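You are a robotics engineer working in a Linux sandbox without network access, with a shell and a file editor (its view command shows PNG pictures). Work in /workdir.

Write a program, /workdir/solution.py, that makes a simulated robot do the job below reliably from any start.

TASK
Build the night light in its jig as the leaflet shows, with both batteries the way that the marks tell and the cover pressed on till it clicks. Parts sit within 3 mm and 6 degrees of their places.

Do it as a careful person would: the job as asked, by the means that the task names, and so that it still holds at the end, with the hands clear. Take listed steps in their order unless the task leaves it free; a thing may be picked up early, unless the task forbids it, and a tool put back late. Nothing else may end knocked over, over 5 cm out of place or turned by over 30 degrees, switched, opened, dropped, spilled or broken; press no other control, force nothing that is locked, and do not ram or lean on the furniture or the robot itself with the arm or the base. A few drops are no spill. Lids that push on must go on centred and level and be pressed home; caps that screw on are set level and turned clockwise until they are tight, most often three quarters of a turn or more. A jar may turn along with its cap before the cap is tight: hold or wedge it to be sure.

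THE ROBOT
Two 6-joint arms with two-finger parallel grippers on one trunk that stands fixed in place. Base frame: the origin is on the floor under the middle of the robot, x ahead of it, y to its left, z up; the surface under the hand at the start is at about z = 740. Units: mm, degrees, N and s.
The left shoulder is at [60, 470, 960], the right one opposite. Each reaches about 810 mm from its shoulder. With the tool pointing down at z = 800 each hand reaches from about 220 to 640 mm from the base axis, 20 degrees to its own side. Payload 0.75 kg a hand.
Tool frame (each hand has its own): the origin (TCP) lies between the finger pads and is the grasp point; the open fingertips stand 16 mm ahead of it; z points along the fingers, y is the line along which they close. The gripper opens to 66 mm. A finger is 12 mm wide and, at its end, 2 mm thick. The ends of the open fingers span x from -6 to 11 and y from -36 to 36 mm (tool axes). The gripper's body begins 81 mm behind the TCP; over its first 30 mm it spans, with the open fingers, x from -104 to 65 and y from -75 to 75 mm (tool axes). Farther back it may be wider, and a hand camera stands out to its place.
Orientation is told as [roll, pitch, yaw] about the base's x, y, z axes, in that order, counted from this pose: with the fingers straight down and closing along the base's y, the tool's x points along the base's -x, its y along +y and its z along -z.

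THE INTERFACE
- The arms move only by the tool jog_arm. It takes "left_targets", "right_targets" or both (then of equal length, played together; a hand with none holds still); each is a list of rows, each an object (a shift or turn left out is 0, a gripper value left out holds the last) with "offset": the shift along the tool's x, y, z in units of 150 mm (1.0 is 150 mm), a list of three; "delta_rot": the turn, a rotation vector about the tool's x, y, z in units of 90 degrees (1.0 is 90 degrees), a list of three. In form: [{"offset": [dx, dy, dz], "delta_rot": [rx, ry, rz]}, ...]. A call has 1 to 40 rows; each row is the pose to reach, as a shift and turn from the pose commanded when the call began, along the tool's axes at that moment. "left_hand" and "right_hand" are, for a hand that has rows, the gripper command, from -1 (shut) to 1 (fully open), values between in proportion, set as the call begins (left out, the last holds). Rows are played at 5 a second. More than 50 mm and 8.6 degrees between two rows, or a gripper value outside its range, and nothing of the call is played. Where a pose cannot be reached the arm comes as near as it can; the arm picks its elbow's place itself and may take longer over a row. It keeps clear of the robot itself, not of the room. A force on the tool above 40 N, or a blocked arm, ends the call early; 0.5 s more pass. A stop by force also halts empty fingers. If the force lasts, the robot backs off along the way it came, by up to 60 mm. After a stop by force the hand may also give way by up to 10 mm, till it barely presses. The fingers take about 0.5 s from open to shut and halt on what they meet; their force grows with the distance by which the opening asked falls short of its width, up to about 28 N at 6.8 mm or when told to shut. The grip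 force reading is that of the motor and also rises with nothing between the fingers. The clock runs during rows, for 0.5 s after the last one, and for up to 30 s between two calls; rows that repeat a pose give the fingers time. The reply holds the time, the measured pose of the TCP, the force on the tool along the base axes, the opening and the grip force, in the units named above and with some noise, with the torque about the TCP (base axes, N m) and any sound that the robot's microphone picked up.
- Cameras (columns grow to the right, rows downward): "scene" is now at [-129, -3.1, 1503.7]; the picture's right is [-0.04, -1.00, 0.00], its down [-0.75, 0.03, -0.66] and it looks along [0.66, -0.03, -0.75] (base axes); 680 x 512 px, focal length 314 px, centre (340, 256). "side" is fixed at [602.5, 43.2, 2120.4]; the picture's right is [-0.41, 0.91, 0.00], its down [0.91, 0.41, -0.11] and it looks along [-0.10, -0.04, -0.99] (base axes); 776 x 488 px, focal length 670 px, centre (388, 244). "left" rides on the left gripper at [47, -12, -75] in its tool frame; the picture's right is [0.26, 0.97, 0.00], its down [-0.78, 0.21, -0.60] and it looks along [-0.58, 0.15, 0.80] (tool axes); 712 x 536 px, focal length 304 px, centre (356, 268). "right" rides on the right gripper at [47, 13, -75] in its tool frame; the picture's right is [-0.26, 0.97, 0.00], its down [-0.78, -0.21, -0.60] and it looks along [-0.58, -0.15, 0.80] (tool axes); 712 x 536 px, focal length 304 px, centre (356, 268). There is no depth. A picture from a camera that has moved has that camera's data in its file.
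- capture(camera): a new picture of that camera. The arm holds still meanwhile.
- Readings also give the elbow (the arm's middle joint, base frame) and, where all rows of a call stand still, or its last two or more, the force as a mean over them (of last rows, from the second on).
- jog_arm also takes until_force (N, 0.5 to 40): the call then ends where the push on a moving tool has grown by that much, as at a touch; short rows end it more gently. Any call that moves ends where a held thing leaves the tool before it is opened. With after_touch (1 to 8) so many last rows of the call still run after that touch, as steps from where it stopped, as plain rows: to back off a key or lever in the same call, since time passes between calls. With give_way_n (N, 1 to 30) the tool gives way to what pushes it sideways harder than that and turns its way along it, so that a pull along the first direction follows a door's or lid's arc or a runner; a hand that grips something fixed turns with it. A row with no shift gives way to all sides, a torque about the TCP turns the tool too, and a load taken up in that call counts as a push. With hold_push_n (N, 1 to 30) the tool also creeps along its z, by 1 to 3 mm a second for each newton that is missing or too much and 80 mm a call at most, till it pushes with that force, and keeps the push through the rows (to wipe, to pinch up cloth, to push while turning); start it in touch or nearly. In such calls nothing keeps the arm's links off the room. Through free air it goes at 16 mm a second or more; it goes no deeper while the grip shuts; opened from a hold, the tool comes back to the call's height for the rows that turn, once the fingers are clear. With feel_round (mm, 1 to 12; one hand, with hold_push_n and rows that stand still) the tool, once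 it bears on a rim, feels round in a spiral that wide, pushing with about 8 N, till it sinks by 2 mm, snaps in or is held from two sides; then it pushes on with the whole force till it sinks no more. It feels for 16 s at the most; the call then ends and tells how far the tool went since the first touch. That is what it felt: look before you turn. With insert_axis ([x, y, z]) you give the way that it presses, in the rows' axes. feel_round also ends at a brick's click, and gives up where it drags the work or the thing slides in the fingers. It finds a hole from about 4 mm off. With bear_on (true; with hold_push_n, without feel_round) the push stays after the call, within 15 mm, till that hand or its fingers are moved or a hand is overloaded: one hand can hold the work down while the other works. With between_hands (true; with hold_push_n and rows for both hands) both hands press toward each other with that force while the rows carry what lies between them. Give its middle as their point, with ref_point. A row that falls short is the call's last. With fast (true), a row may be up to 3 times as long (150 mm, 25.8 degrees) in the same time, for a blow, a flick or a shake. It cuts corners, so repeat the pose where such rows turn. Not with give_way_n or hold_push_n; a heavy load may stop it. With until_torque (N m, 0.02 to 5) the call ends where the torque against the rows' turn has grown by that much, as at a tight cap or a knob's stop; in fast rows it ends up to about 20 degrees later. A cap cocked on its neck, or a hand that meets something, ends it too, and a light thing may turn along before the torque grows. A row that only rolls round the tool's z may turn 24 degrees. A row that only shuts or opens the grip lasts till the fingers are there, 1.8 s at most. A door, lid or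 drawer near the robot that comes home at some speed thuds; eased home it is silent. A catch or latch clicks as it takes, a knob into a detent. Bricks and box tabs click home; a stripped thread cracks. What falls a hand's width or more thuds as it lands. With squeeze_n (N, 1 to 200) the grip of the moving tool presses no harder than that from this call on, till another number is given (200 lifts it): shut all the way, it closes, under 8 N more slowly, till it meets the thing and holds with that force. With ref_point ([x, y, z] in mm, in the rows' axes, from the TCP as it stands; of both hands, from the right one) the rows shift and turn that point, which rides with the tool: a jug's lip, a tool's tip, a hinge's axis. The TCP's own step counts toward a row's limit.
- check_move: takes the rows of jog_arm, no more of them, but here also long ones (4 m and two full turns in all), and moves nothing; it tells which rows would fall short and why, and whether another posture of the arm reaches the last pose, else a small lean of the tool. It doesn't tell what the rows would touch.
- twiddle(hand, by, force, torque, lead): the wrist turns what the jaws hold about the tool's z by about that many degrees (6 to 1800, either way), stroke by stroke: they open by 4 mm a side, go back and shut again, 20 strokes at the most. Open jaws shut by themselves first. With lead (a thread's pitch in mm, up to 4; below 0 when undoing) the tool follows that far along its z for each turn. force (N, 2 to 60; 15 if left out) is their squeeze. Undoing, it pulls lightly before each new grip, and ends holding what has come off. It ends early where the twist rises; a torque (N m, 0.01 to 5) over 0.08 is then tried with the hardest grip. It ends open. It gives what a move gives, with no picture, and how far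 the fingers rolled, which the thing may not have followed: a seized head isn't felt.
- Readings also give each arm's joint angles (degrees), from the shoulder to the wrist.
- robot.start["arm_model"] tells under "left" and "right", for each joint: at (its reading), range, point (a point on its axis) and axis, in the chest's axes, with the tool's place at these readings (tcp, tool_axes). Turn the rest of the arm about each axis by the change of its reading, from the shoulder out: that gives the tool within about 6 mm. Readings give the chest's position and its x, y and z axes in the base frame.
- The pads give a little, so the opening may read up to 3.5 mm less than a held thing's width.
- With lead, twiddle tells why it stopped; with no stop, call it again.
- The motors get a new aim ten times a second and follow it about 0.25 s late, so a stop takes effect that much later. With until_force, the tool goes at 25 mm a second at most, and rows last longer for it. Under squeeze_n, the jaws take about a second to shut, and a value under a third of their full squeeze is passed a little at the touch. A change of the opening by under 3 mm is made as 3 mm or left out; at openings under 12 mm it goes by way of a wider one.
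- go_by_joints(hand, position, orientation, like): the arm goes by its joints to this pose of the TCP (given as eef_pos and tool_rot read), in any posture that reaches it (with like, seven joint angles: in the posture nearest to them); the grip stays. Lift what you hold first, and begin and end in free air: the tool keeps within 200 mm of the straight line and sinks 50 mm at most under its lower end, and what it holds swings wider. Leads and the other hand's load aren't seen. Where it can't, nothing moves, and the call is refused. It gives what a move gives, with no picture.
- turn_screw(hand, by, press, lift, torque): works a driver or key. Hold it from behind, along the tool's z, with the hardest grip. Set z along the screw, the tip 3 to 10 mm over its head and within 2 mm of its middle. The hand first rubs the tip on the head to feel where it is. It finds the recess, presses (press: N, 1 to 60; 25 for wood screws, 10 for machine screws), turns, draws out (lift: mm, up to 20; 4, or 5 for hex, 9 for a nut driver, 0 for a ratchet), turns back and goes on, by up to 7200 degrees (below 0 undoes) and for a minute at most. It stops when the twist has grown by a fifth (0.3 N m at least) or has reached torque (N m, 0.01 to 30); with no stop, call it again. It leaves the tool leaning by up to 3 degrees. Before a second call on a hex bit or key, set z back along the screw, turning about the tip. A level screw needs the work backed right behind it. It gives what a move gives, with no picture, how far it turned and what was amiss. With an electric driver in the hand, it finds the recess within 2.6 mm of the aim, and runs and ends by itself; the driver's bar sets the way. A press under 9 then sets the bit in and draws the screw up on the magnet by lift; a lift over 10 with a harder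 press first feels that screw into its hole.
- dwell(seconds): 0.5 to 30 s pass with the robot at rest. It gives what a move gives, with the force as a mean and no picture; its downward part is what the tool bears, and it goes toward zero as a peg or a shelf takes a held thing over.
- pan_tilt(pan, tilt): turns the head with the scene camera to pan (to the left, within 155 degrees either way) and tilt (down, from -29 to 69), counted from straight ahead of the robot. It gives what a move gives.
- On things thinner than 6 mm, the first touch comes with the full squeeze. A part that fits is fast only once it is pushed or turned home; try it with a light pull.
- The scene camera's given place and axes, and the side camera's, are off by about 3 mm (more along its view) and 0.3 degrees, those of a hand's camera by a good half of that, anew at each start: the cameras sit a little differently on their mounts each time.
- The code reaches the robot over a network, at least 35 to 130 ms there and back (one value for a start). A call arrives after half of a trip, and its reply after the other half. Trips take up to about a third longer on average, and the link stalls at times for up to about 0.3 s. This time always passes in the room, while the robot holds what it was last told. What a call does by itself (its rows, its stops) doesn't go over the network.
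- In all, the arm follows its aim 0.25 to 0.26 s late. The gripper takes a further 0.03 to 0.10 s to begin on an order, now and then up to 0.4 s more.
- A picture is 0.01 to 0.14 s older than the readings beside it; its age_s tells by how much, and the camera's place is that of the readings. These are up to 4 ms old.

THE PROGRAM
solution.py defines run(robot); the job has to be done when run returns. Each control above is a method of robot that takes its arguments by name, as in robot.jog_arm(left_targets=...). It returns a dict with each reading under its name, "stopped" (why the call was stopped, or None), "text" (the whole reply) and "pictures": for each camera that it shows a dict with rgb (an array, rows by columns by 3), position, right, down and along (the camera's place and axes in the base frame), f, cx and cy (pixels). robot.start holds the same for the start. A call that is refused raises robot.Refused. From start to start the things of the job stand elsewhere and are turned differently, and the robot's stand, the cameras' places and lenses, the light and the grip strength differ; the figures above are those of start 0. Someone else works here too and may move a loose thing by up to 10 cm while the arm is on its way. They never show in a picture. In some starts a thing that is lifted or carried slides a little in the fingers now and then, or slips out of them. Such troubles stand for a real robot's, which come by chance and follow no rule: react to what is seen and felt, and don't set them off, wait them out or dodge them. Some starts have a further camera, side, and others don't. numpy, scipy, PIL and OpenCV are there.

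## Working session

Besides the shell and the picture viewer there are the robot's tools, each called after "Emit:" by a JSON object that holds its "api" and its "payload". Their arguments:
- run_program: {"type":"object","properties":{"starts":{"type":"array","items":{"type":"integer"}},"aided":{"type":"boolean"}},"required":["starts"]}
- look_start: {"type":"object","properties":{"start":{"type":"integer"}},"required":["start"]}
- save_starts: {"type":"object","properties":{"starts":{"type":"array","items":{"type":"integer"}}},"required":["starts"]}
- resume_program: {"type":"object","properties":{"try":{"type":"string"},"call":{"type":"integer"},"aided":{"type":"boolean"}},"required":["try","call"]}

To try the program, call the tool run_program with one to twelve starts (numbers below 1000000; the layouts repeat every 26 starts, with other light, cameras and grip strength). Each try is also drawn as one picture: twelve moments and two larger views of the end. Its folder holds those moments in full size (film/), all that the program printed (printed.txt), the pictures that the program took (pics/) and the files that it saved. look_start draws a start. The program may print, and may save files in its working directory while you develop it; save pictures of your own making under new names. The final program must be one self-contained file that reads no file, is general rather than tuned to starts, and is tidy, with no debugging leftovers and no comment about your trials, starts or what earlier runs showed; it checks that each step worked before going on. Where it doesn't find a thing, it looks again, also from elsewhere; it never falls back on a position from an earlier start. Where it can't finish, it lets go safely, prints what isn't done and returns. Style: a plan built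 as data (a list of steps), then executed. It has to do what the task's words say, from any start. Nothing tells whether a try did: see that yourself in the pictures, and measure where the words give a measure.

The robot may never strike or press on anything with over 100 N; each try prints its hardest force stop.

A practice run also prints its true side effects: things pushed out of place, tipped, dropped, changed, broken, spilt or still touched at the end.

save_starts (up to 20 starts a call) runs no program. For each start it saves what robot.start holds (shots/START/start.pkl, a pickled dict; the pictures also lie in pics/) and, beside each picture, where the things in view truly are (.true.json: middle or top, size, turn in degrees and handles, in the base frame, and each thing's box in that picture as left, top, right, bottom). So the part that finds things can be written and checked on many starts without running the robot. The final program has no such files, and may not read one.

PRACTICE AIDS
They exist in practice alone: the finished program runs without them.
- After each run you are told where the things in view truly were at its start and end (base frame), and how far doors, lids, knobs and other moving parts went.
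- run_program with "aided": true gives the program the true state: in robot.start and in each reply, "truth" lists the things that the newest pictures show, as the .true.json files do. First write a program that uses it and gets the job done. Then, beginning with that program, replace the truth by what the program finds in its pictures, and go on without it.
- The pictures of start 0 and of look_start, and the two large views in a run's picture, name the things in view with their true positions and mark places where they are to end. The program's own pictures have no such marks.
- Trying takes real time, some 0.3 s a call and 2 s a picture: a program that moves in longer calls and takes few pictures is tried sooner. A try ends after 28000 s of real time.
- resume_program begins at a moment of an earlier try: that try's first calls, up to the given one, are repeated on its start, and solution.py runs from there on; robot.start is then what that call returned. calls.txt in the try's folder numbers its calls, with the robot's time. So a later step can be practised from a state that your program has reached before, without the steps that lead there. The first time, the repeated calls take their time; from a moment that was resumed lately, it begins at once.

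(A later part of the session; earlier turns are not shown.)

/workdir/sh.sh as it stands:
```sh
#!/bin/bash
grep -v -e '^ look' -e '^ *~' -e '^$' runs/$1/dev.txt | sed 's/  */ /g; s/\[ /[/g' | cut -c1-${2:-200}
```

Emit:
{"api": "run_program", "payload": {"starts": [58,60,40,41,31,33,35,37,43,44,45,46], "aided": true}}

```text
start 58: the program ran to its end; ended at 532 s after 320 calls; force stops 1, the hardest at 40 N; side effects: none; picture: runs/022_start58/film.png
truly, at the start (base frame, mm): light bar middle [600.0, 260.0, 759.0], turned -90.0 degrees; meadow pane middle [535.0, -250.0, 776.0], turned -90.0 degrees; mountain pane middle [600.0, -250.0, 795.0], turned -90.0 degrees; sun pane middle [665.0, -250.0, 814.0], turned -90.0 degrees; battery middle [453.0, 90.0, 747.0], turned 44.0 degrees; battery middle [473.0, -106.0, 747.0], turned 133.0 degrees; wooden cover middle [670.0, 260.0, 769.0], turned -90.0 degrees; night light chassis middle [590.0, 0.0, 764.0], turned -90.0 degrees
truly, at the end (base frame, mm): light bar middle [591.0, 0.0, 777.0], turned -90.0 degrees; meadow pane middle [578.0, 0.0, 815.0], turned -90.0 degrees; mountain pane middle [590.0, 1.0, 834.0], turned -90.0 degrees; sun pane middle [598.0, 0.0, 852.0], turned -90.0 degrees; battery middle [590.0, 29.0, 766.0], turned -90.0 degrees; battery middle [590.0, -29.0, 766.0], turned -90.0 degrees; wooden cover middle [590.0, 0.0, 775.0], turned -90.0 degrees
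The night light is built.
calls 320 pictures 110 real 981 cpu 27 MB 225

start 60: the program ran to its end; ended at 848 s after 480 calls; force stops 0; side effects: none; picture: runs/022_start60/film.png
truly, at the start (base frame, mm): light bar middle [600.0, 210.0, 759.0], turned -90.0 degrees; meadow pane middle [535.0, -300.0, 776.0], turned -90.0 degrees; mountain pane middle [600.0, -300.0, 795.0], turned -90.0 degrees; sun pane middle [665.0, -300.0, 814.0], turned -90.0 degrees; battery middle [412.0, 53.0, 747.0], turned 42.0 degrees; battery middle [437.0, -106.0, 747.0], turned 114.0 degrees; wooden cover middle [470.0, 224.0, 767.0], turned -81.0 degrees; night light chassis middle [590.0, -50.0, 764.0], turned -90.0 degrees
truly, at the end (base frame, mm): light bar middle [589.0, -51.0, 777.0], turned -90.0 degrees; meadow pane middle [578.0, -50.0, 815.0], turned -90.0 degrees; mountain pane middle [589.0, -51.0, 834.0], turned -90.0 degrees; sun pane middle [597.0, -51.0, 852.0], turned -90.0 degrees; battery middle [590.0, -21.0, 765.0], turned -90.0 degrees; battery middle [590.0, -79.0, 765.0], turned -91.0 degrees; wooden cover middle [590.0, -50.0, 775.0], turned 90.0 degrees
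The night light is built.
calls 480 pictures 161 real 1416 cpu 52 MB 283

start 40: the program ran to its end; ended at 664 s after 384 calls; force stops 1, the hardest at 40 N; side effects: none; picture: runs/022_start40/film.png
truly, at the start (base frame, mm): light bar middle [600.0, 210.0, 759.0], turned -90.0 degrees; meadow pane middle [535.0, -300.0, 776.0], turned -90.0 degrees; mountain pane middle [600.0, -300.0, 795.0], turned -90.0 degrees; sun pane middle [665.0, -300.0, 814.0], turned -90.0 degrees; battery middle [446.0, -53.0, 747.0], turned 100.0 degrees; battery middle [662.0, 211.0, 755.0], turned -12.0 degrees; wooden cover middle [454.0, 207.0, 766.0], turned 73.0 degrees; night light chassis middle [590.0, -50.0, 764.0], turned -90.0 degrees
truly, at the end (base frame, mm): light bar middle [591.0, -49.0, 777.0], turned -90.0 degrees; meadow pane middle [578.0, -50.0, 815.0], turned -90.0 degrees; mountain pane middle [590.0, -50.0, 834.0], turned -90.0 degrees; sun pane middle [607.0, -50.0, 852.0], turned -90.0 degrees; battery middle [590.0, -79.0, 765.0], turned -90.0 degrees; battery middle [590.0, -21.0, 765.0], turned -90.0 degrees; wooden cover middle [590.0, -50.0, 775.0], turned 90.0 degrees
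The night light is built.
calls 384 pictures 134 real 1276 cpu 59 MB 249

start 41: the program ran to its end; ended at 605 s after 354 calls; force stops 0; side effects: none; picture: runs/022_start41/film.png
truly, at the start (base frame, mm): light bar middle [600.0, 210.0, 759.0], turned -90.0 degrees; meadow pane middle [535.0, -300.0, 776.0], turned -90.0 degrees; mountain pane middle [600.0, -300.0, 795.0], turned -90.0 degrees; sun pane middle [665.0, -300.0, 814.0], turned -90.0 degrees; battery middle [471.0, 78.0, 747.0], turned -175.0 degrees; battery middle [491.0, 163.0, 755.0], turned -173.0 degrees; wooden cover middle [403.0, -52.0, 761.0], turned 128.0 degrees; night light chassis middle [590.0, -50.0, 764.0], turned -90.0 degrees
truly, at the end (base frame, mm): light bar middle [590.0, -50.0, 777.0], turned -90.0 degrees; meadow pane middle [579.0, -49.0, 815.0], turned -90.0 degrees; mountain pane middle [590.0, -50.0, 834.0], turned -90.0 degrees; sun pane middle [602.0, -50.0, 852.0], turned -90.0 degrees; battery middle [590.0, -79.0, 766.0], turned -90.0 degrees; battery middle [590.0, -21.0, 766.0], turned -90.0 degrees; wooden cover middle [590.0, -50.0, 775.0], turned 90.0 degrees
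The night light is built.
calls 354 pictures 117 real 1058 cpu 36 MB 252

start 31: the program ran to its end; ended at 562 s after 327 calls; force stops 0; side effects: none; picture: runs/022_start31/film.png
truly, at the start (base frame, mm): light bar middle [550.0, 160.0, 759.0], turned -90.0 degrees; meadow pane middle [485.0, -350.0, 776.0], turned -90.0 degrees; mountain pane middle [550.0, -350.0, 795.0], turned -90.0 degrees; sun pane middle [615.0, -350.0, 814.0], turned -90.0 degrees; battery middle [406.0, -64.0, 747.0], turned 127.0 degrees; battery middle [362.0, 58.0, 747.0], turned -51.0 degrees; wooden cover middle [711.0, 208.0, 766.0], turned 144.0 degrees
truly, at the end (base frame, mm): light bar middle [540.0, -100.0, 777.0], turned -90.0 degrees; meadow pane middle [529.0, -100.0, 815.0], turned -90.0 degrees; mountain pane middle [541.0, -99.0, 834.0], turned -90.0 degrees; sun pane middle [553.0, -100.0, 852.0], turned -90.0 degrees; battery middle [541.0, -129.0, 765.0], turned -90.0 degrees; battery middle [541.0, -71.0, 765.0], turned -90.0 degrees; wooden cover middle [540.0, -100.0, 775.0], turned -90.0 degrees
The night light is built.
calls 327 pictures 110 real 975 cpu 36 MB 260

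start 33: the program ran to its end; ended at 631 s after 346 calls; force stops 0; side effects: none; picture: runs/022_start33/film.png
truly, at the start (base frame, mm): light bar middle [550.0, 160.0, 759.0], turned -90.0 degrees; meadow pane middle [485.0, -350.0, 776.0], turned -90.0 degrees; mountain pane middle [550.0, -350.0, 795.0], turned -90.0 degrees; sun pane middle [615.0, -350.0, 814.0], turned -90.0 degrees; battery middle [372.0, -186.0, 747.0], turned -10.0 degrees; battery middle [477.0, -41.0, 747.0], turned 113.0 degrees; wooden cover middle [386.0, 92.0, 766.0], turned -25.0 degrees; night light chassis middle [540.0, -100.0, 764.0], turned -90.0 degrees
truly, at the end (base frame, mm): light bar middle [539.0, -99.0, 777.0], turned -90.0 degrees; meadow pane middle [528.0, -99.0, 815.0], turned -90.0 degrees; mountain pane middle [539.0, -100.0, 834.0], turned -90.0 degrees; sun pane middle [552.0, -99.0, 852.0], turned -90.0 degrees; battery middle [540.0, -129.0, 765.0], turned -90.0 degrees; battery middle [540.0, -71.0, 765.0], turned -90.0 degrees; wooden cover middle [540.0, -100.0, 775.0], turned 90.0 degrees
The night light is built.
calls 346 pictures 117 real 1069 cpu 45 MB 265

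start 35: the program ran to its end; ended at 599 s after 361 calls; force stops 0; side effects: none; picture: runs/022_start35/film.png
truly, at the start (base frame, mm): light bar middle [550.0, 260.0, 759.0], turned -90.0 degrees; meadow pane middle [485.0, -250.0, 776.0], turned -90.0 degrees; mountain pane middle [550.0, -250.0, 795.0], turned -90.0 degrees; sun pane middle [615.0, -250.0, 814.0], turned -90.0 degrees; battery middle [422.0, 299.0, 752.0], turned -12.0 degrees; battery middle [449.0, -38.0, 747.0], turned 36.0 degrees; wooden cover middle [666.0, 341.0, 766.0], turned 100.0 degrees
truly, at the end (base frame, mm): light bar middle [540.0, 0.0, 777.0], turned -90.0 degrees; meadow pane middle [527.0, 1.0, 815.0], turned -90.0 degrees; mountain pane middle [540.0, 0.0, 834.0], turned -90.0 degrees; sun pane middle [552.0, 0.0, 852.0], turned -90.0 degrees; battery middle [540.0, 29.0, 765.0], turned -89.0 degrees; battery middle [540.0, -29.0, 766.0], turned -90.0 degrees; wooden cover middle [540.0, 0.0, 775.0], turned 90.0 degrees
The night light is built.
calls 361 pictures 127 real 1107 cpu 36 MB 227

start 37: the program ran to its end; ended at 712 s after 405 calls; force stops 2, the hardest at 46 N; side effects: none; picture: runs/022_start37/film.png
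truly, at the start (base frame, mm): light bar middle [550.0, 260.0, 759.0], turned -90.0 degrees; meadow pane middle [485.0, -250.0, 776.0], turned -90.0 degrees; mountain pane middle [550.0, -250.0, 795.0], turned -90.0 degrees; sun pane middle [615.0, -250.0, 814.0], turned -90.0 degrees; battery middle [385.0, 226.0, 747.0], turned 133.0 degrees; battery middle [487.0, -14.0, 747.0], turned 94.0 degrees; wooden cover middle [404.0, 104.0, 766.0], turned 43.0 degrees; night light chassis middle [540.0, 0.0, 764.0], turned -90.0 degrees
truly, at the end (base frame, mm): light bar middle [540.0, -1.0, 777.0], turned -90.0 degrees; meadow pane middle [529.0, 0.0, 815.0], turned -90.0 degrees; mountain pane middle [540.0, 0.0, 834.0], turned -90.0 degrees; sun pane middle [549.0, 0.0, 852.0], turned -90.0 degrees; battery middle [540.0, 29.0, 765.0], turned -90.0 degrees; battery middle [541.0, -29.0, 765.0], turned -90.0 degrees; wooden cover middle [540.0, 0.0, 775.0], turned 90.0 degrees
The night light is built.
calls 405 pictures 130 real 1207 cpu 52 MB 259

start 43: the program ran to its end; ended at 652 s after 382 calls; force stops 0; side effects: none; picture: runs/022_start43/film.png
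truly, at the start (base frame, mm): light bar middle [550.0, 160.0, 759.0], turned -90.0 degrees; meadow pane middle [485.0, -350.0, 776.0], turned -90.0 degrees; mountain pane middle [550.0, -350.0, 795.0], turned -90.0 degrees; sun pane middle [615.0, -350.0, 814.0], turned -90.0 degrees; battery middle [418.0, -95.0, 747.0], turned 117.0 degrees; battery middle [613.0, -197.0, 747.0], turned 142.0 degrees; wooden cover middle [553.0, 342.0, 761.0], turned 2.0 degrees; night light chassis middle [540.0, -100.0, 764.0], turned -90.0 degrees
truly, at the end (base frame, mm): light bar middle [539.0, -99.0, 780.0], turned -90.0 degrees; meadow pane middle [528.0, -100.0, 818.0], turned -90.0 degrees; mountain pane middle [540.0, -100.0, 837.0], turned -90.0 degrees; sun pane middle [552.0, -102.0, 856.0], turned -90.0 degrees; battery middle [540.0, -69.0, 770.0], turned -90.0 degrees; battery middle [540.0, -127.0, 767.0], turned -90.0 degrees; wooden cover middle [540.0, -98.0, 779.0], turned 90.0 degrees
The night light is built.
calls 382 pictures 133 real 1150 cpu 50 MB 264

start 44: the program ran to its end; ended at 517 s after 305 calls; force stops 0; side effects: none; picture: runs/022_start44/film.png
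truly, at the start (base frame, mm): light bar middle [550.0, 260.0, 759.0], turned -90.0 degrees; meadow pane middle [485.0, -250.0, 776.0], turned -90.0 degrees; mountain pane middle [550.0, -250.0, 795.0], turned -90.0 degrees; sun pane middle [615.0, -250.0, 814.0], turned -90.0 degrees; battery middle [372.0, -8.0, 747.0], turned 156.0 degrees; battery middle [471.0, 149.0, 752.0], turned -75.0 degrees; wooden cover middle [705.0, 251.0, 767.0], turned -15.0 degrees; night light chassis middle [540.0, 0.0, 764.0], turned -90.0 degrees
truly, at the end (base frame, mm): light bar middle [541.0, -1.0, 777.0], turned -90.0 degrees; meadow pane middle [529.0, 0.0, 815.0], turned -90.0 degrees; mountain pane middle [540.0, 0.0, 834.0], turned -90.0 degrees; sun pane middle [552.0, 1.0, 852.0], turned -90.0 degrees; battery middle [540.0, -29.0, 765.0], turned -90.0 degrees; battery middle [540.0, 29.0, 765.0], turned -90.0 degrees; wooden cover middle [540.0, 0.0, 775.0], turned -90.0 degrees
The night light is built.
calls 305 pictures 109 real 909 cpu 27 MB 231

start 45: the program ran to its end; ended at 646 s after 374 calls; force stops 0; side effects: none; picture: runs/022_start45/film.png
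truly, at the start (base frame, mm): light bar middle [550.0, 160.0, 759.0], turned -90.0 degrees; meadow pane middle [485.0, -350.0, 776.0], turned -90.0 degrees; mountain pane middle [550.0, -350.0, 795.0], turned -90.0 degrees; sun pane middle [615.0, -350.0, 814.0], turned -90.0 degrees; battery middle [333.0, 159.0, 747.0], turned -72.0 degrees; battery middle [618.0, 276.0, 752.0], turned 80.0 degrees; wooden cover middle [664.0, 111.0, 769.0], turned 116.0 degrees; night light chassis middle [540.0, -100.0, 764.0], turned -90.0 degrees
truly, at the end (base frame, mm): light bar middle [540.0, -100.0, 777.0], turned -90.0 degrees; meadow pane middle [528.0, -100.0, 815.0], turned -90.0 degrees; mountain pane middle [540.0, -99.0, 834.0], turned -90.0 degrees; sun pane middle [548.0, -99.0, 852.0], turned -90.0 degrees; battery middle [540.0, -129.0, 765.0], turned -91.0 degrees; battery middle [540.0, -71.0, 765.0], turned -90.0 degrees; wooden cover middle [540.0, -100.0, 775.0], turned 90.0 degrees
The night light is built.
calls 374 pictures 124 real 1121 cpu 45 MB 267

start 46: the program ran to its end; ended at 507 s after 294 calls; force stops 0; side effects: none; picture: runs/022_start46/film.png
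truly, at the start (base frame, mm): light bar middle [550.0, 160.0, 759.0], turned -90.0 degrees; meadow pane middle [485.0, -350.0, 776.0], turned -90.0 degrees; mountain pane middle [550.0, -350.0, 795.0], turned -90.0 degrees; sun pane middle [615.0, -350.0, 814.0], turned -90.0 degrees; battery middle [440.0, -101.0, 747.0], turned 180.0 degrees; battery middle [360.0, 52.0, 747.0], turned -131.0 degrees; wooden cover middle [643.0, -114.0, 761.0], turned -95.0 degrees
truly, at the end (base frame, mm): light bar middle [540.0, -100.0, 777.0], turned -90.0 degrees; meadow pane middle [529.0, -100.0, 815.0], turned -90.0 degrees; mountain pane middle [540.0, -100.0, 834.0], turned -90.0 degrees; sun pane middle [557.0, -99.0, 852.0], turned -90.0 degrees; battery middle [541.0, -129.0, 765.0], turned -90.0 degrees; battery middle [541.0, -71.0, 766.0], turned -90.0 degrees; wooden cover middle [540.0, -100.0, 775.0], turned -90.0 degrees
The night light is built.
calls 294 pictures 105 real 897 cpu 31 MB 243
```

```bash
cd /workdir && ./sm.sh 022 && ./sh.sh 022_start43 220
```

```text
022_start31 [firs] R2r6. push+ [seco] R0 [ligh] L1>rest R1. [cove] L1>rest R0. push+ [mead] R0. [moun] R0... [sun] R0. [withdraw] | The night light is built. | calls 327 pictures 110 real 975 cpu 36 MB 260
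022_start33 [firs] srch(9 cover False) R4r-6. push+ [seco] R0. push+ [ligh] L1>rest srch(38 cover False) R1. [cove] L0>rest {#161 the cover is not where it was} srch(54 cover False) L0>rest <!#179 jog_arm stopped in row 10 (left hand): the held thing left the tool; the commanded pose is now the measu> {#179 the left arm was stopped: stopped in row 10 (left hand): the held thing left } srch(60 cover True) L1>rest R0. push+ [mead] R0. [moun] R0. [sun] R0. [withdraw] | The night light is built. | calls 346 pictures 117 real 1069 cpu 45 MB 265
022_start35 [firs] L5r12. push+ [seco] R0>rest R2 [ligh] L1.. [cove] L7r4. push+ [mead] R1.. [moun] R1. [sun] R1...... L1. [withdraw] | The night light is built. | calls 361 pictures 127 real 1107 cpu 36 MB 227
022_start37 [firs] srch(9 cover False) L2. push+ [seco] srch(21 cover False) R8er-6>rest <!#76 jog_arm stops so far: 1, the hardest at 46 N stopped in row 2 (right hand): the force on the tool passed > {#76 the right arm was stopped: stopped in row 2 (right hand): the force on the too} srch(25 second battery True) L4r-12>rest {#86 the second battery is not where it was} srch(28 cover True) L5er-6>rest <!#103 jog_arm stops so far: 1, the hardest at 46 N stopped in row 6 (left hand): the held thing left the tool;> {#103 the left arm was stopped: stopped in row 6 (left hand): the held thing left t} L6e>rest <!#121 jog_arm stops so far: 2, the hardest at 46 N stopped in row 1 (left hand): the force on the tool passed > {#121 the left arm was stopped: stopped in row 1 (left hand): the force on the tool} L9er-12>rest R2 {#148 the left arm has no free way} {#149 the left arm has no free way} R2 {#154 the left arm has no free way} R2. push- push- push- [ligh] L1. [cove] L1. push+ [mead] R1. [moun] R1. [sun] R1. [withdraw] | The night light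 is built. | calls 405 pictures 130 real 1207 cpu 52 MB 259
022_start40 [firs] srch(9 first battery True) L14. push- push+ [seco] srch(26 light bar False) R8r-12. push+ [ligh] L2>rest R10. [cove] R9. push- push+ [mead] R2. [moun] R3. [sun] R22r6 <!#307 jog_arm stops so far: 1, the hardest at 40 N stopped in row 10 (right hand): the force on the tool passe> {#307 the right arm was stopped: stopped in row 10 (right hand): the force on the t}....... {#356 the right arm can't get there from where it stands}.. [withdraw] | The night light is built. | calls 384 pictures 134 real 1276 cpu 59 MB 249
022_start41 [firs] L3>rest R6r-6. push+ [seco] L0>rest R3. push+ [ligh] L2>rest R5. [cove] R3r4. push+ [mead] R1. [moun] R1. [sun] R7r4... [withdraw] | The night light is built. | calls 354 pictures 117 real 1058 cpu 36 MB 252
022_start43 [firs] R0. push+ [seco] R2r-6 {#67 the second battery is not where it was} R3. push+ [ligh] L1>rest R2 {#133 the light bar is not where it was} srch(42 light bar True) R2. [cove] L0>rest R0. push+ [mead] R0. [moun] R1. R1... [sun] R1... [withdraw] | The night light is built. | calls 382 pictures 133 real 1150 cpu 50 MB 264
022_start44 [firs] L4 {#30 the first battery is not where it was} L2. push+ [seco] R1. push+ [ligh] L1 <!#119 jog_arm stopped in row 8 (left hand): the held thing left the tool; the commanded pose is now the measur> {#119 the left arm was stopped: stopped in row 8 (left hand): the held thing left t} srch(39 light bar True) L7. [cove] L4. push+ [mead] R1.. [moun] R1. [sun] R1.. [withdraw] | The night light is built. | calls 305 pictures 109 real 909 cpu 27 MB 231
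022_start45 [firs] L0>rest {#30 the first battery is not where it was} L0r-6>rest R1. push+ [seco] srch(28 cover False) R6r12. push- push+ [ligh] srch(44 cover False) L3>rest R1. [cove] srch(63 cover True) L1>rest R0. push+ [mead] R0. [moun] R0. [sun] R0... [withdraw] | The night light is built. | calls 374 pictures 124 real 1121 cpu 45 MB 267
022_start46 [firs] R1. push+ [seco] R0. push+ [ligh] L1>rest R1. [cove] R6r4.. push+ [mead] R0. [moun] R0. [sun] R0. [withdraw] | The night light is built. | calls 294 pictures 105 real 897 cpu 31 MB 243
022_start58 [firs] L5. push+ [seco] R5. push+ [ligh] L12r6. [cove] L14r8. push- push+ [mead] R5... [moun] R7. [sun] R16r4... [withdraw] | The night light is built. | calls 320 pictures 110 real 981 cpu 27 MB 225
022_start60 [firs] L0>rest {#39 the fingers missed the first battery} srch(13 first battery True [380.) L0>rest R7. push- push+ [seco] R3 {#119 the second battery is not where it was} R5. push+ [ligh] L2>rest R8 {#186 the light bar is not where it was} R12. [cove] L0>rest R5r4. push- push+ [mead] R2.. [moun] R3... [sun] {#387 the sun pane is nowhere to be seen} R22r6 {#397 the right arm can't get there from where it stands} R27r6 {#405 the right arm can't get there from where it stands} R32r6 {#413 the right arm can't get there from where it stands} R36r6 {#421 the right arm can't get there from where it stands} R41r6 {#431 the right arm can't get there from where it stands} R43r6... [withdraw] | The night light is built. | calls 480 pictures 161 real 1416 cpu 52 MB 283
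== 0 make_way #0
== 1 take_stock #4
 survey 0 (#6) jig 533 -98 -90; tray 547 162 -90; rack 528 -343 -91; leafle 714 4 -93; cover 548 340 2; light 546 162 -90; first 413 -94 119; second 622 -205 -32
== 2 study_jig left #6
== 3 study_jig right #15
 ?8 rack True 0.62 of 41 s0.4 / 0.90 of 51 s1.9 moved [-1.9 9.6 2.3 1.1 -0.1 1. ] 
== 4 seat first battery #24
 - locate #24
 ?9 rack True 0.34 of 21 s0.4 / 0.88 of 22 s1.4 moved [-2.6 6.5 3.2 0.7 -0.2 1. ] 
 plan first battery right w14/25 cost 0.9 along -2 z -3 lean -24 cam up roll 0 (0 s)
 - pick #26
 gap 12.4 F 31.2 off plan [0.1 0. -1.4 0. -0.1 -0. ]
 - insert #37
 peck [-0.4 1. 2.7 0.1 0.4 -0. ]
 misfit 20 over 2.7 beside 0.8 [-0.5 0.6 2.6 -0.1 0.3 0. ] vs truth [-2.6 -4.3 -0.3] -0.4
 !#57 jog_arm 11 heard: snap
 pushed (6, 11) True moved [0.4 -0.3 -4. ]
 - release #58
== 5 seat second battery #60
 - locate #60
 ?21 rack True 0.65 of 98 s1.0 / 0.89 of 88 s2.8 moved [0. 11. -0.7 1. 0.5 0.7] 
 ?21 second battery True 0.64 of 44 s1.0 / 0.99 of 43 s1.1 moved [-0.8 -0.1 -2.2 -0.7 0.5 -1.4] vs truth [0.9 -14.1 -0.1] -1.4
 ?whiter -0.64 look 21
 plan second battery right w14/25 cost 2.7 along -5 z -2 lean -12 cam up roll -6 (0 s)
 - pick #63
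 ?22 second battery True 0.00 of 61 s0.1 / 0.69 of 60 s1.1 moved [-6.8 -5.6 -0.1 0. 2. 0.1] vs truth [-2.4 -3.7 -1.2] -1.1
 TROUBLE #67 the second battery is not where it was
 - locate #67
 plan second battery right w14/25 cost 3.2 along -2 z -0 lean -30 cam up roll 0 (0 s)
 - pick #70
 ?26 second battery True 0.70 of 63 s0.1 / 0.72 of 63 s0.0 moved [0. -0. -0. 0. -0. 0.] vs truth [-2.3 -3.7 -1.4] -0.6
 gap 12.6 F 30.9 off plan [-1. -0. -0.4 -0. -0.2 -0. ]
 - insert #81
 peck [-0.6 1.2 2.5 0.2 0.7 0.2]
 misfit 34 over 3.2 beside 1.2 [-0.6 1. 2.8 -0.1 0.7 0.2] vs truth [-2.2 -4.6 -0. ] -0.2
 !#100 jog_arm 11 heard: snap
 pushed (6, 11) True moved [-0.1 -0.3 -4.8]
 - release #101
== 6 seat light bar #103
 - locate #103
 plan light bar left w36/47 cost 1.6 along 0 z 2 lean 6 cam up roll 0 REST [340. 0.] -90 (7 s)
 - pick #105
 gap 34.8 F 31.4 off plan [0.2 -0. -0.9 -0.1 -0.2 0.1]
 - lay_down #117
 - release #123
 - locate #125
 plan light bar right w36/47 cost 2.0 along 8 z 2 lean -6 cam up roll 0 (0 s)
 - pick #128
 ?41 light bar False 0.00 of 543 s1.8 / 0.14 of 425 s4.4 moved [0. 0. 0. 0. 0. 0.] vs truth [38.4 54.1 0.5] -0.6
 TROUBLE #133 the light bar is not where it was
 - locate #133
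 ?42 light bar False 0.00 of 383 s0.3 / 0.18 of 386 s2.3 moved [0. 0. 0. 0. 0. 0.] vs truth [38.6 54.1 0.5] -0.5
 search 42 light bar True [301.9 -56.1 740.2]
 plan light bar right w36/47 cost 2.0 along 8 z 2 lean -6 cam up roll 0 (0 s)
 - pick #137
 gap 34.8 F 30.7 off plan [-0.4 -0. -1.1 -0.1 -0.2 0. ]
 - insert #148
 peck [-0.5 -0.5 0.5 -0.1 0.1 -0.1]
 ?54 rack True 0.68 of 64 s0.1 / 1.00 of 19 s1.9 moved [-0. 0. 0. -0. -0. 0.] 
 misfit 54 over 0.1 beside 1.0 [-0.5 -0.7 0. -0.2 0. -0.1] vs truth [-1.2 -3. 0.6] -0.7
 - release #163
 - locate #165
 misfit 56 over -0.6 beside 0.9 [-0.1 -0.7 -0.7 0.2 -0.1 -0.1] vs truth [-1.2 -3.5 -0.1] -0.7
== 7 seat cover #167
 - locate #167
 plan cover left w56/66 cost 0.0 along 0 z 20 lean 0 cam up roll 0 REST [340. 0.] -90 (2 s)
 - pick #169
 gap 55.2 F 31.2 off plan [0.2 0. -1.7 -0. 0. -0.1]
 - lay_down #180
 - release #186
 - locate #188
 plan cover right w56/66 cost 0.6 along -12 z 21 lean 6 cam up roll 0 (0 s)
 - pick #191
 gap 55.2 F 30.7 off plan [-2.1 0. -2.9 0.1 -0.4 0. ]
 - insert #203
 ?67 rack True 0.60 of 54 s0.2 / 0.81 of 41 s2.0 moved [-0. -0. -0.1 0. 0. -0. ] 
 ?67 cover True 0.66 of 783 s1.9 / 0.66 of 784 s0.7 moved [0.5 -0.1 0.2 -0.5 -0. 0.2] vs truth [-1.5 -4.7 -0.5] -0.9
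 ?69 rack True 0.58 of 54 s0.4 / 0.75 of 47 s1.9 moved [0. 0. 0.1 -0. -0. -0. ] 
 ?71 rack True 0.60 of 65 s0.4 / 0.86 of 46 s2.0 moved [-0. 0. -0.1 -0. 0. 0. ] 
 peck [-1.1 0.4 0.5 0.2 0.1 -0. ]
 ?73 jig True 0.63 of 41 s0.1 / 0.63 of 41 s0.0 moved [0. 0. 0. 0. -0. -0.] vs truth [-1.5 -3.7 -0.1] -0.6
 ?73 rack True 0.64 of 72 s0.4 / 0.63 of 67 s0.2 moved [0. 0. 0. -0.1 -0. 0. ] 
 misfit 73 over 0.4 beside 0.8 [-0.7 0.3 0.4 0.2 -0. -0.1] vs truth [-1.7 -4.4 -0.7] -0.6
 !#220 jog_arm 24 heard: snap
 pushed (10, 17, 24, 30) True moved [0.8 0.4 -2. ]
 - release #221
== 8 seat meadow pane #223
 - locate #223
 ?74 rack False 0.37 of 104 s0.4 / 0.85 of 54 s2.8 moved [0. 0. 0. 0. 0. 0.] 
 ?74 cover True 0.70 of 39 s0.7 / 0.92 of 37 s0.2 moved [-0.2 0.1 0.1 -0. -0. 0. ] vs truth [-2.5 -3.7 1. ] -0.5
 ?74 meadow pane True 0.00 of 131 s0.1 / 1.00 of 55 s1.4 moved [0.1 10.8 -1.4 -0.8 -0.2 0.1] vs truth [-2.8 -3.5 -1.8] -0.5
 plan meadow pane right w3/20 cost 0.6 along -1 z 29 lean -12 cam up roll 0 (0 s)
 - pick #226
 ?75 rack True 0.40 of 86 s0.5 / 1.00 of 89 s3.3 moved [0.4 11.6 1.3 1.2 0. -0. ] 
 gap 1.8 F 31.2 off plan [0.4 -0. -1. -0. 0.1 -0. ]
 - insert #237
 ?79 jig True 0.57 of 55 s0.5 / 0.57 of 55 s0.1 moved [-0. -0.3 0. -0.1 0. 0. ] vs truth [-2.7 -4.1 0.9] -0.5
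 ?81 jig True 0.69 of 54 s0.1 / 0.72 of 53 s0.1 moved [0. -0. -0. -0. -0. -0.] vs truth [-2.7 -4.1 0.9] -0.5
 peck [1.5 0.2 -1.1 -0.1 -0.2 0. ]
 ?85 cover True 0.63 of 338 s1.3 / 0.62 of 338 s0.5 moved [0. 0.1 -0.4 -0. -0.1 -0. ] vs truth [-1.2 -3.8 0.7] -0.5
 misfit 85 over -0.6 beside 0.6 [0.5 -0.3 -0.8 -0.1 0.3 0.1] vs truth [-1.5 -4.3 -0.9] -0.4
 - release #253
 - locate #255
 ?86 rack True 0.59 of 27 s0.3 / 0.84 of 33 s1.2 moved [-1.1 5.9 1.9 0.9 -0. 0.5] 
 ?86 cover True 0.50 of 158 s2.3 / 0.62 of 219 s2.3 moved [1.6 -4.9 -1. -2.1 -0.9 -1.2] vs truth [-1.3 -3.8 0.7] -0.5
 misfit 86 over -1.1 beside 1.0 [0.9 -0.1 -1.3 0.6 0.2 0.4] vs truth [-1.6 -4.7 -1.4] -0.1
== 9 seat mountain pane #258
 - locate #258
 ?87 mountain pane True 0.31 of 113 s1.9 / 1.00 of 67 s1.1 moved [-0.1 8.6 -1.1 -0.8 0. 0.1] vs truth [-2.9 -4.4 -1.8] -0.4
 plan mountain pane right w3/20 cost 1.4 along 7 z 66 lean -42 cam up roll 0 (0 s)
 - pick #260
 gap 1.8 F 30.9 off plan [-0.1 -0. -0.2 -0. -0.1 0. ]
 - insert #271
 ?92 jig True 0.60 of 26 s0.4 / 0.68 of 26 s0.2 moved [-0.1 -0.3 0. -0.1 0. 0. ] vs truth [-1.7 -4.1 0.9] -0.5
 ?94 jig True 0.63 of 34 s0.2 / 0.69 of 31 s0.1 moved [0.1 0. -0. 0. -0. -0. ] vs truth [-1.7 -4.1 0.9] -0.5
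 peck [-0.2 0.9 0.3 -0.3 0.1 0.1]
 misfit 98 over 0.1 beside 0.6 [-0.1 0.5 0.1 -0.3 -0.1 0.1] vs truth [-1.5 -4.7 -0.3] -0.4
 - release #287
 - locate #289
 ?99 rack True 0.41 of 17 s0.4 / 0.92 of 35 s1.4 moved [-0.6 7. -0. 0.9 0.4 0.5] 
 ?99 cover True 0.40 of 62 s0.8 / 0.69 of 63 s1.0 moved [0.3 4.3 -1.9 0.3 -0.3 -0.3] vs truth [-1.2 -3.9 0.5] -0.5
 ?99 mountain pane True 0.67 of 60 s2.3 / 0.98 of 61 s1.2 moved [0.1 -9.4 0.2 -1.5 0.1 -0.6] vs truth [-8.6 -5.1 -0.6] -1.1
 misfit 99 over -0.2 beside 8.1 [0.2 -7.7 -0.2 -1.6 -0. -0.6] vs truth [-8.6 -5.1 -0.6] -1.1
 plan mountain pane right w3/20 cost 1.4 along 7 z 66 lean -42 cam up roll 0 (0 s)
 - pick #292
 ?100 rack True 0.67 of 38 s0.0 / 1.00 of 10 s1.4 moved [-0. -0. -0. -0. 0. 0.] 
 gap 2.0 F 31.0 off plan [0.2 0. 0.6 0. -0.3 0. ]
 - insert #304
 ?103 cover True 0.47 of 147 s0.8 / 0.87 of 173 s2.3 moved [-0.1 0.6 1.8 0. 1.3 -0.6] vs truth [-1.1 -4.9 -3.6] -0.5
 ?104 jig False 0.48 of 29 s0.3 / 0.53 of 30 s0.2 moved [0. 0. 0. 0. 0. 0.] vs truth [-1.7 -6.1 -3.2] -0.5
 ?104 cover True 0.68 of 88 s0.7 / 0.78 of 95 s1.0 moved [-2.4 -0.5 2.3 -0. 0.6 -0.4] vs truth [-1.1 -4.9 -3.6] -0.5
 ?105 tray True 0.70 of 67 s2.7 / 0.94 of 65 s1.0 moved [1.3 -2.9 -2.9 -0.7 -0.6 -0. ] 
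 ?106 jig False 0.46 of 32 s0.5 / 0.63 of 28 s0.6 moved [0. 0. 0. 0. 0. 0.] vs truth [-1.7 -6.1 -3.2] -0.5
 ?108 cover True 0.61 of 114 s1.1 / 0.76 of 99 s0.7 moved [-0. -0.2 -0. 0. -0. -0. ] vs truth [-1.1 -4.9 -3.5] -0.5
 peck [-1. 3.3 11.2 0.5 1. -0.2]
 ?109 cover True 0.66 of 82 s0.8 / 0.80 of 124 s1.7 moved [-4.4 0.5 -0.2 0.3 1.3 -0.4] vs truth [-1.1 -5.9 -3.5] -0.5
 ?110 cover True 0.56 of 123 s0.8 / 0.82 of 126 s1.3 moved [-1. -0.5 3.4 -0.1 0.7 -0.2] vs truth [-1.1 -5.9 -3.5] -0.5
 misfit 110 over 9.1 beside 2.7 [1.4 1.3 8.3 -0.7 -1. 1.3] vs truth [-2.4 -5.6 -7. ] -0.3
 peck [-2. 0.8 9. 0.3 0.3 -0.2]
 ?111 tray True 0.00 of 66 s0.1 / 0.96 of 65 s1.5 moved [5.2 -2.3 -3.9 -0.6 -1.1 -0.1] 
 ?112 jig True 0.47 of 55 s1.8 / 0.75 of 52 s1.0 moved [1.7 1.2 -2.5 0.3 -0.5 0.1] vs truth [-1.7 -6.1 -3.2] -0.5
 ?112 cover True 0.68 of 105 s1.0 / 0.96 of 99 s1.3 moved [-1.9 -0.7 3. -0.2 0.9 -0.2] vs truth [-1.1 -5.9 -3.5] -0.5
 misfit 112 over 10.4 beside 5.2 [-4.2 2. 9. 1.2 1.7 -1.5] vs truth [-2.3 -4.3 -6.3] -0.0
 peck [0.7 -0.5 -0.1 -0.2 -0.3 -0. ]
 ?113 jig True 0.69 of 159 s1.7 / 0.97 of 135 s0.8 moved [-0.3 -0.2 -1. -0.1 0.3 -0. ] vs truth [-1.7 -6.1 -3.2] -0.5
 ?114 jig True 0.57 of 64 s1.4 / 0.86 of 61 s0.9 moved [1.9 0.6 -2.3 0.2 -0.5 0.1] vs truth [-1.7 -6.1 -3.2] -0.5
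 ?114 cover True 0.59 of 131 s1.8 / 0.80 of 172 s1.4 moved [-1.7 -1.3 3.4 -0.2 0.9 -0.2] vs truth [-1.1 -5.9 -3.4] -0.5
 misfit 114 over -0.8 beside 0.5 [0.2 0.4 -1. 0. -0.3 -0. ] vs truth [-0.9 -4. -6.3] -0.5
 - release #330
 - locate #332
 ?115 rack True 0.40 of 16 s0.5 / 0.92 of 34 s1.4 moved [-0.6 6.9 -0.2 0.9 0.4 0.5] 
 misfit 115 over -4.9 beside 1.7 [-0.6 -0.7 -5.4 0.5 0.6 -1.2] vs truth [-2.4 -4. -8.7] -1.7
== 10 seat sun pane #335
 - locate #335
 ?116 sun pane True 0.61 of 111 s3.1 / 0.98 of 101 s1.1 moved [-0. 8.4 -0.8 -0.4 0. -0.1] vs truth [-3. -5.1 -1.9] -0.5
 plan sun pane right w3/20 cost 1.3 along 18 z 96 lean -36 cam up roll 0 (0 s)
 - pick #337
 ?117 rack True 0.56 of 100 s0.3 / 0.85 of 102 s1.8 moved [-0.2 6.9 -0.8 0.7 0.2 -0.3] 
 ?118 jig True 0.64 of 91 s0.3 / 0.91 of 91 s1.2 moved [1.7 -6.1 2.6 -0.7 0.2 0.5] vs truth [-1.7 -6. -3.2] -0.5
 ?118 rack True 0.55 of 102 s1.4 / 0.96 of 102 s1.8 moved [-1.5 6.3 -1.1 -0.2 -0.2 -0.1] 
 ?119 jig True 0.62 of 84 s0.2 / 0.89 of 94 s1.2 moved [2. -6.1 2. -0.6 0.1 0.5] vs truth [-1.7 -6. -3.2] -0.5
 ?119 rack True 0.49 of 102 s1.4 / 0.94 of 102 s1.3 moved [-1.9 4.6 -1.7 0.4 -0.1 -0.5] 
 gap 2.0 F 30.8 off plan [0.4 -0. -0.2 -0. -0. -0. ]
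 - insert #348
 ?120 cover True 0.66 of 90 s0.4 / 0.86 of 86 s1.5 moved [-0.6 0.1 -0.8 0.2 1.2 -0.4] vs truth [-1. -5.9 -3.4] -0.5
 ?121 jig False 0.38 of 34 s0.6 / 0.44 of 34 s0.2 moved [0. 0. 0. 0. 0. 0.] vs truth [-1.7 -6. -3.2] -0.5
 ?121 cover False 0.37 of 36 s0.5 / 1.00 of 17 s0.7 moved [0. 0. 0. 0. 0. 0.] vs truth [-1. -5.9 -3.4] -0.5
 ?122 tray True 0.69 of 57 s2.7 / 0.98 of 56 s0.7 moved [1.2 -2.2 -1.8 -0.4 -0.4 0.1] 
 ?123 jig True 0.58 of 33 s0.1 / 0.58 of 33 s0.0 moved [0.1 -0. -0. -0. -0. -0. ] vs truth [-1.7 -6. -3.2] -0.5
 ?123 cover True 0.42 of 64 s0.5 / 1.00 of 40 s0.8 moved [-2.7 -1.3 1.4 -0.2 0.5 -0.2] vs truth [-1. -5.9 -3.4] -0.5
 ?124 cover True 0.50 of 77 s0.3 / 0.79 of 87 s1.5 moved [-4. -0.3 1.6 -0.1 0.6 -0.4] vs truth [-1. -5.9 -3.4] -0.5
 ?125 tray False 0.29 of 61 s0.1 / 1.00 of 19 s0.6 moved [0. 0. 0. 0. 0. 0.] 
 ?125 cover True 0.59 of 74 s1.2 / 0.67 of 94 s1.0 moved [-0.5 0.7 0.3 0.2 0.1 0.9] vs truth [-1. -5.9 -3.4] -0.5
 peck [-3.5 4.8 12.3 0.8 1.1 -0.4]
 ?126 tray True 0.05 of 55 s0.0 / 1.00 of 56 s1.2 moved [3.9 -2.4 -2.9 -0.6 -0.8 -0. ] 
 ?126 cover True 0.60 of 83 s1.4 / 0.67 of 100 s1.5 moved [-4.5 1.9 -0.1 -0. 1. -0.2] vs truth [-1. -5.9 -3.4] -0.5
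 ?127 jig True 0.66 of 65 s0.4 / 0.80 of 60 s0.6 moved [-0. -0.1 -0.3 -0. -0.1 -0. ] vs truth [-1.7 -6. -3.2] -0.5
 ?127 cover False 0.53 of 54 s1.1 / 0.74 of 46 s1.0 moved [0. 0. 0. 0. 0. 0.] vs truth [-1. -5.9 -3.4] -0.5
 misfit 127 over 12.2 beside 4.7 [-2.9 3.3 11.2 0.1 1.1 0.5] vs truth [-1. -7.7 -4.9] -0.1
 peck [-1.2 3. 11.7 0.3 0.3 -0.2]
 ?128 tray True 0.00 of 56 s0.1 / 0.98 of 56 s1.4 moved [4.4 -2.7 -3.4 -0.7 -0.8 -0.1] 
 ?128 cover True 0.67 of 75 s1.8 / 0.71 of 80 s1.7 moved [-0.1 2.6 1.1 -0.7 -0.7 0. ] vs truth [-1. -5.9 -3.3] -0.6
 ?129 cover True 0.66 of 86 s0.6 / 0.83 of 86 s1.2 moved [-0.1 -0.2 3.7 -0. 0.4 0.1] vs truth [-1. -5.9 -3.3] -0.6
 misfit 129 over 9.0 beside 5.4 [-3.3 3.8 7.9 0.9 1.3 -0.7] vs truth [-1.5 -6.5 -8.2] -1.2
 peck [2.1 -1.5 -0.6 -0.3 -0.5 -0.1]
 ?130 cover True 0.55 of 73 s0.3 / 0.81 of 84 s1.5 moved [-4.1 -0.1 1.2 -0. 0.6 -0.5] vs truth [-1.1 -5.9 -3.3] -0.6
 ?131 jig True 0.67 of 73 s0.7 / 0.76 of 71 s0.7 moved [0. 0.3 -0.5 0.1 -0.1 -0. ] vs truth [-1.7 -6. -3.2] -0.5
 ?131 cover False 0.36 of 83 s0.9 / 0.54 of 148 s2.2 moved [0. 0. 0. 0. 0. 0.] vs truth [-1.1 -5.9 -3.3] -0.6
 misfit 131 over 1.9 beside 3.4 [3.3 -0.6 1.6 0.2 -0.3 -0.1] vs truth [-2.1 -8.2 -4.5] -0.7
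 - release #375
 - locate #377
 ?132 rack True 0.22 of 42 s0.2 / 0.97 of 73 s1.1 moved [-1.1 5.4 1.4 0.7 0.1 0.4] 
 ?132 cover False 0.34 of 130 s1.3 / 0.36 of 101 s0.8 moved [0. 0. 0. 0. 0. 0.] vs truth [-1.1 -5.9 -3.3] -0.6
 misfit 132 over -0.0 beside 2.8 [2.7 -0.5 -0.4 0.2 0.4 -0.3] vs truth [-2. -5.5 -3.5] -0.9
== 11 withdraw #380
The night light is built.
calls 382 pictures 133 real 1150 cpu 50 MB 264
```

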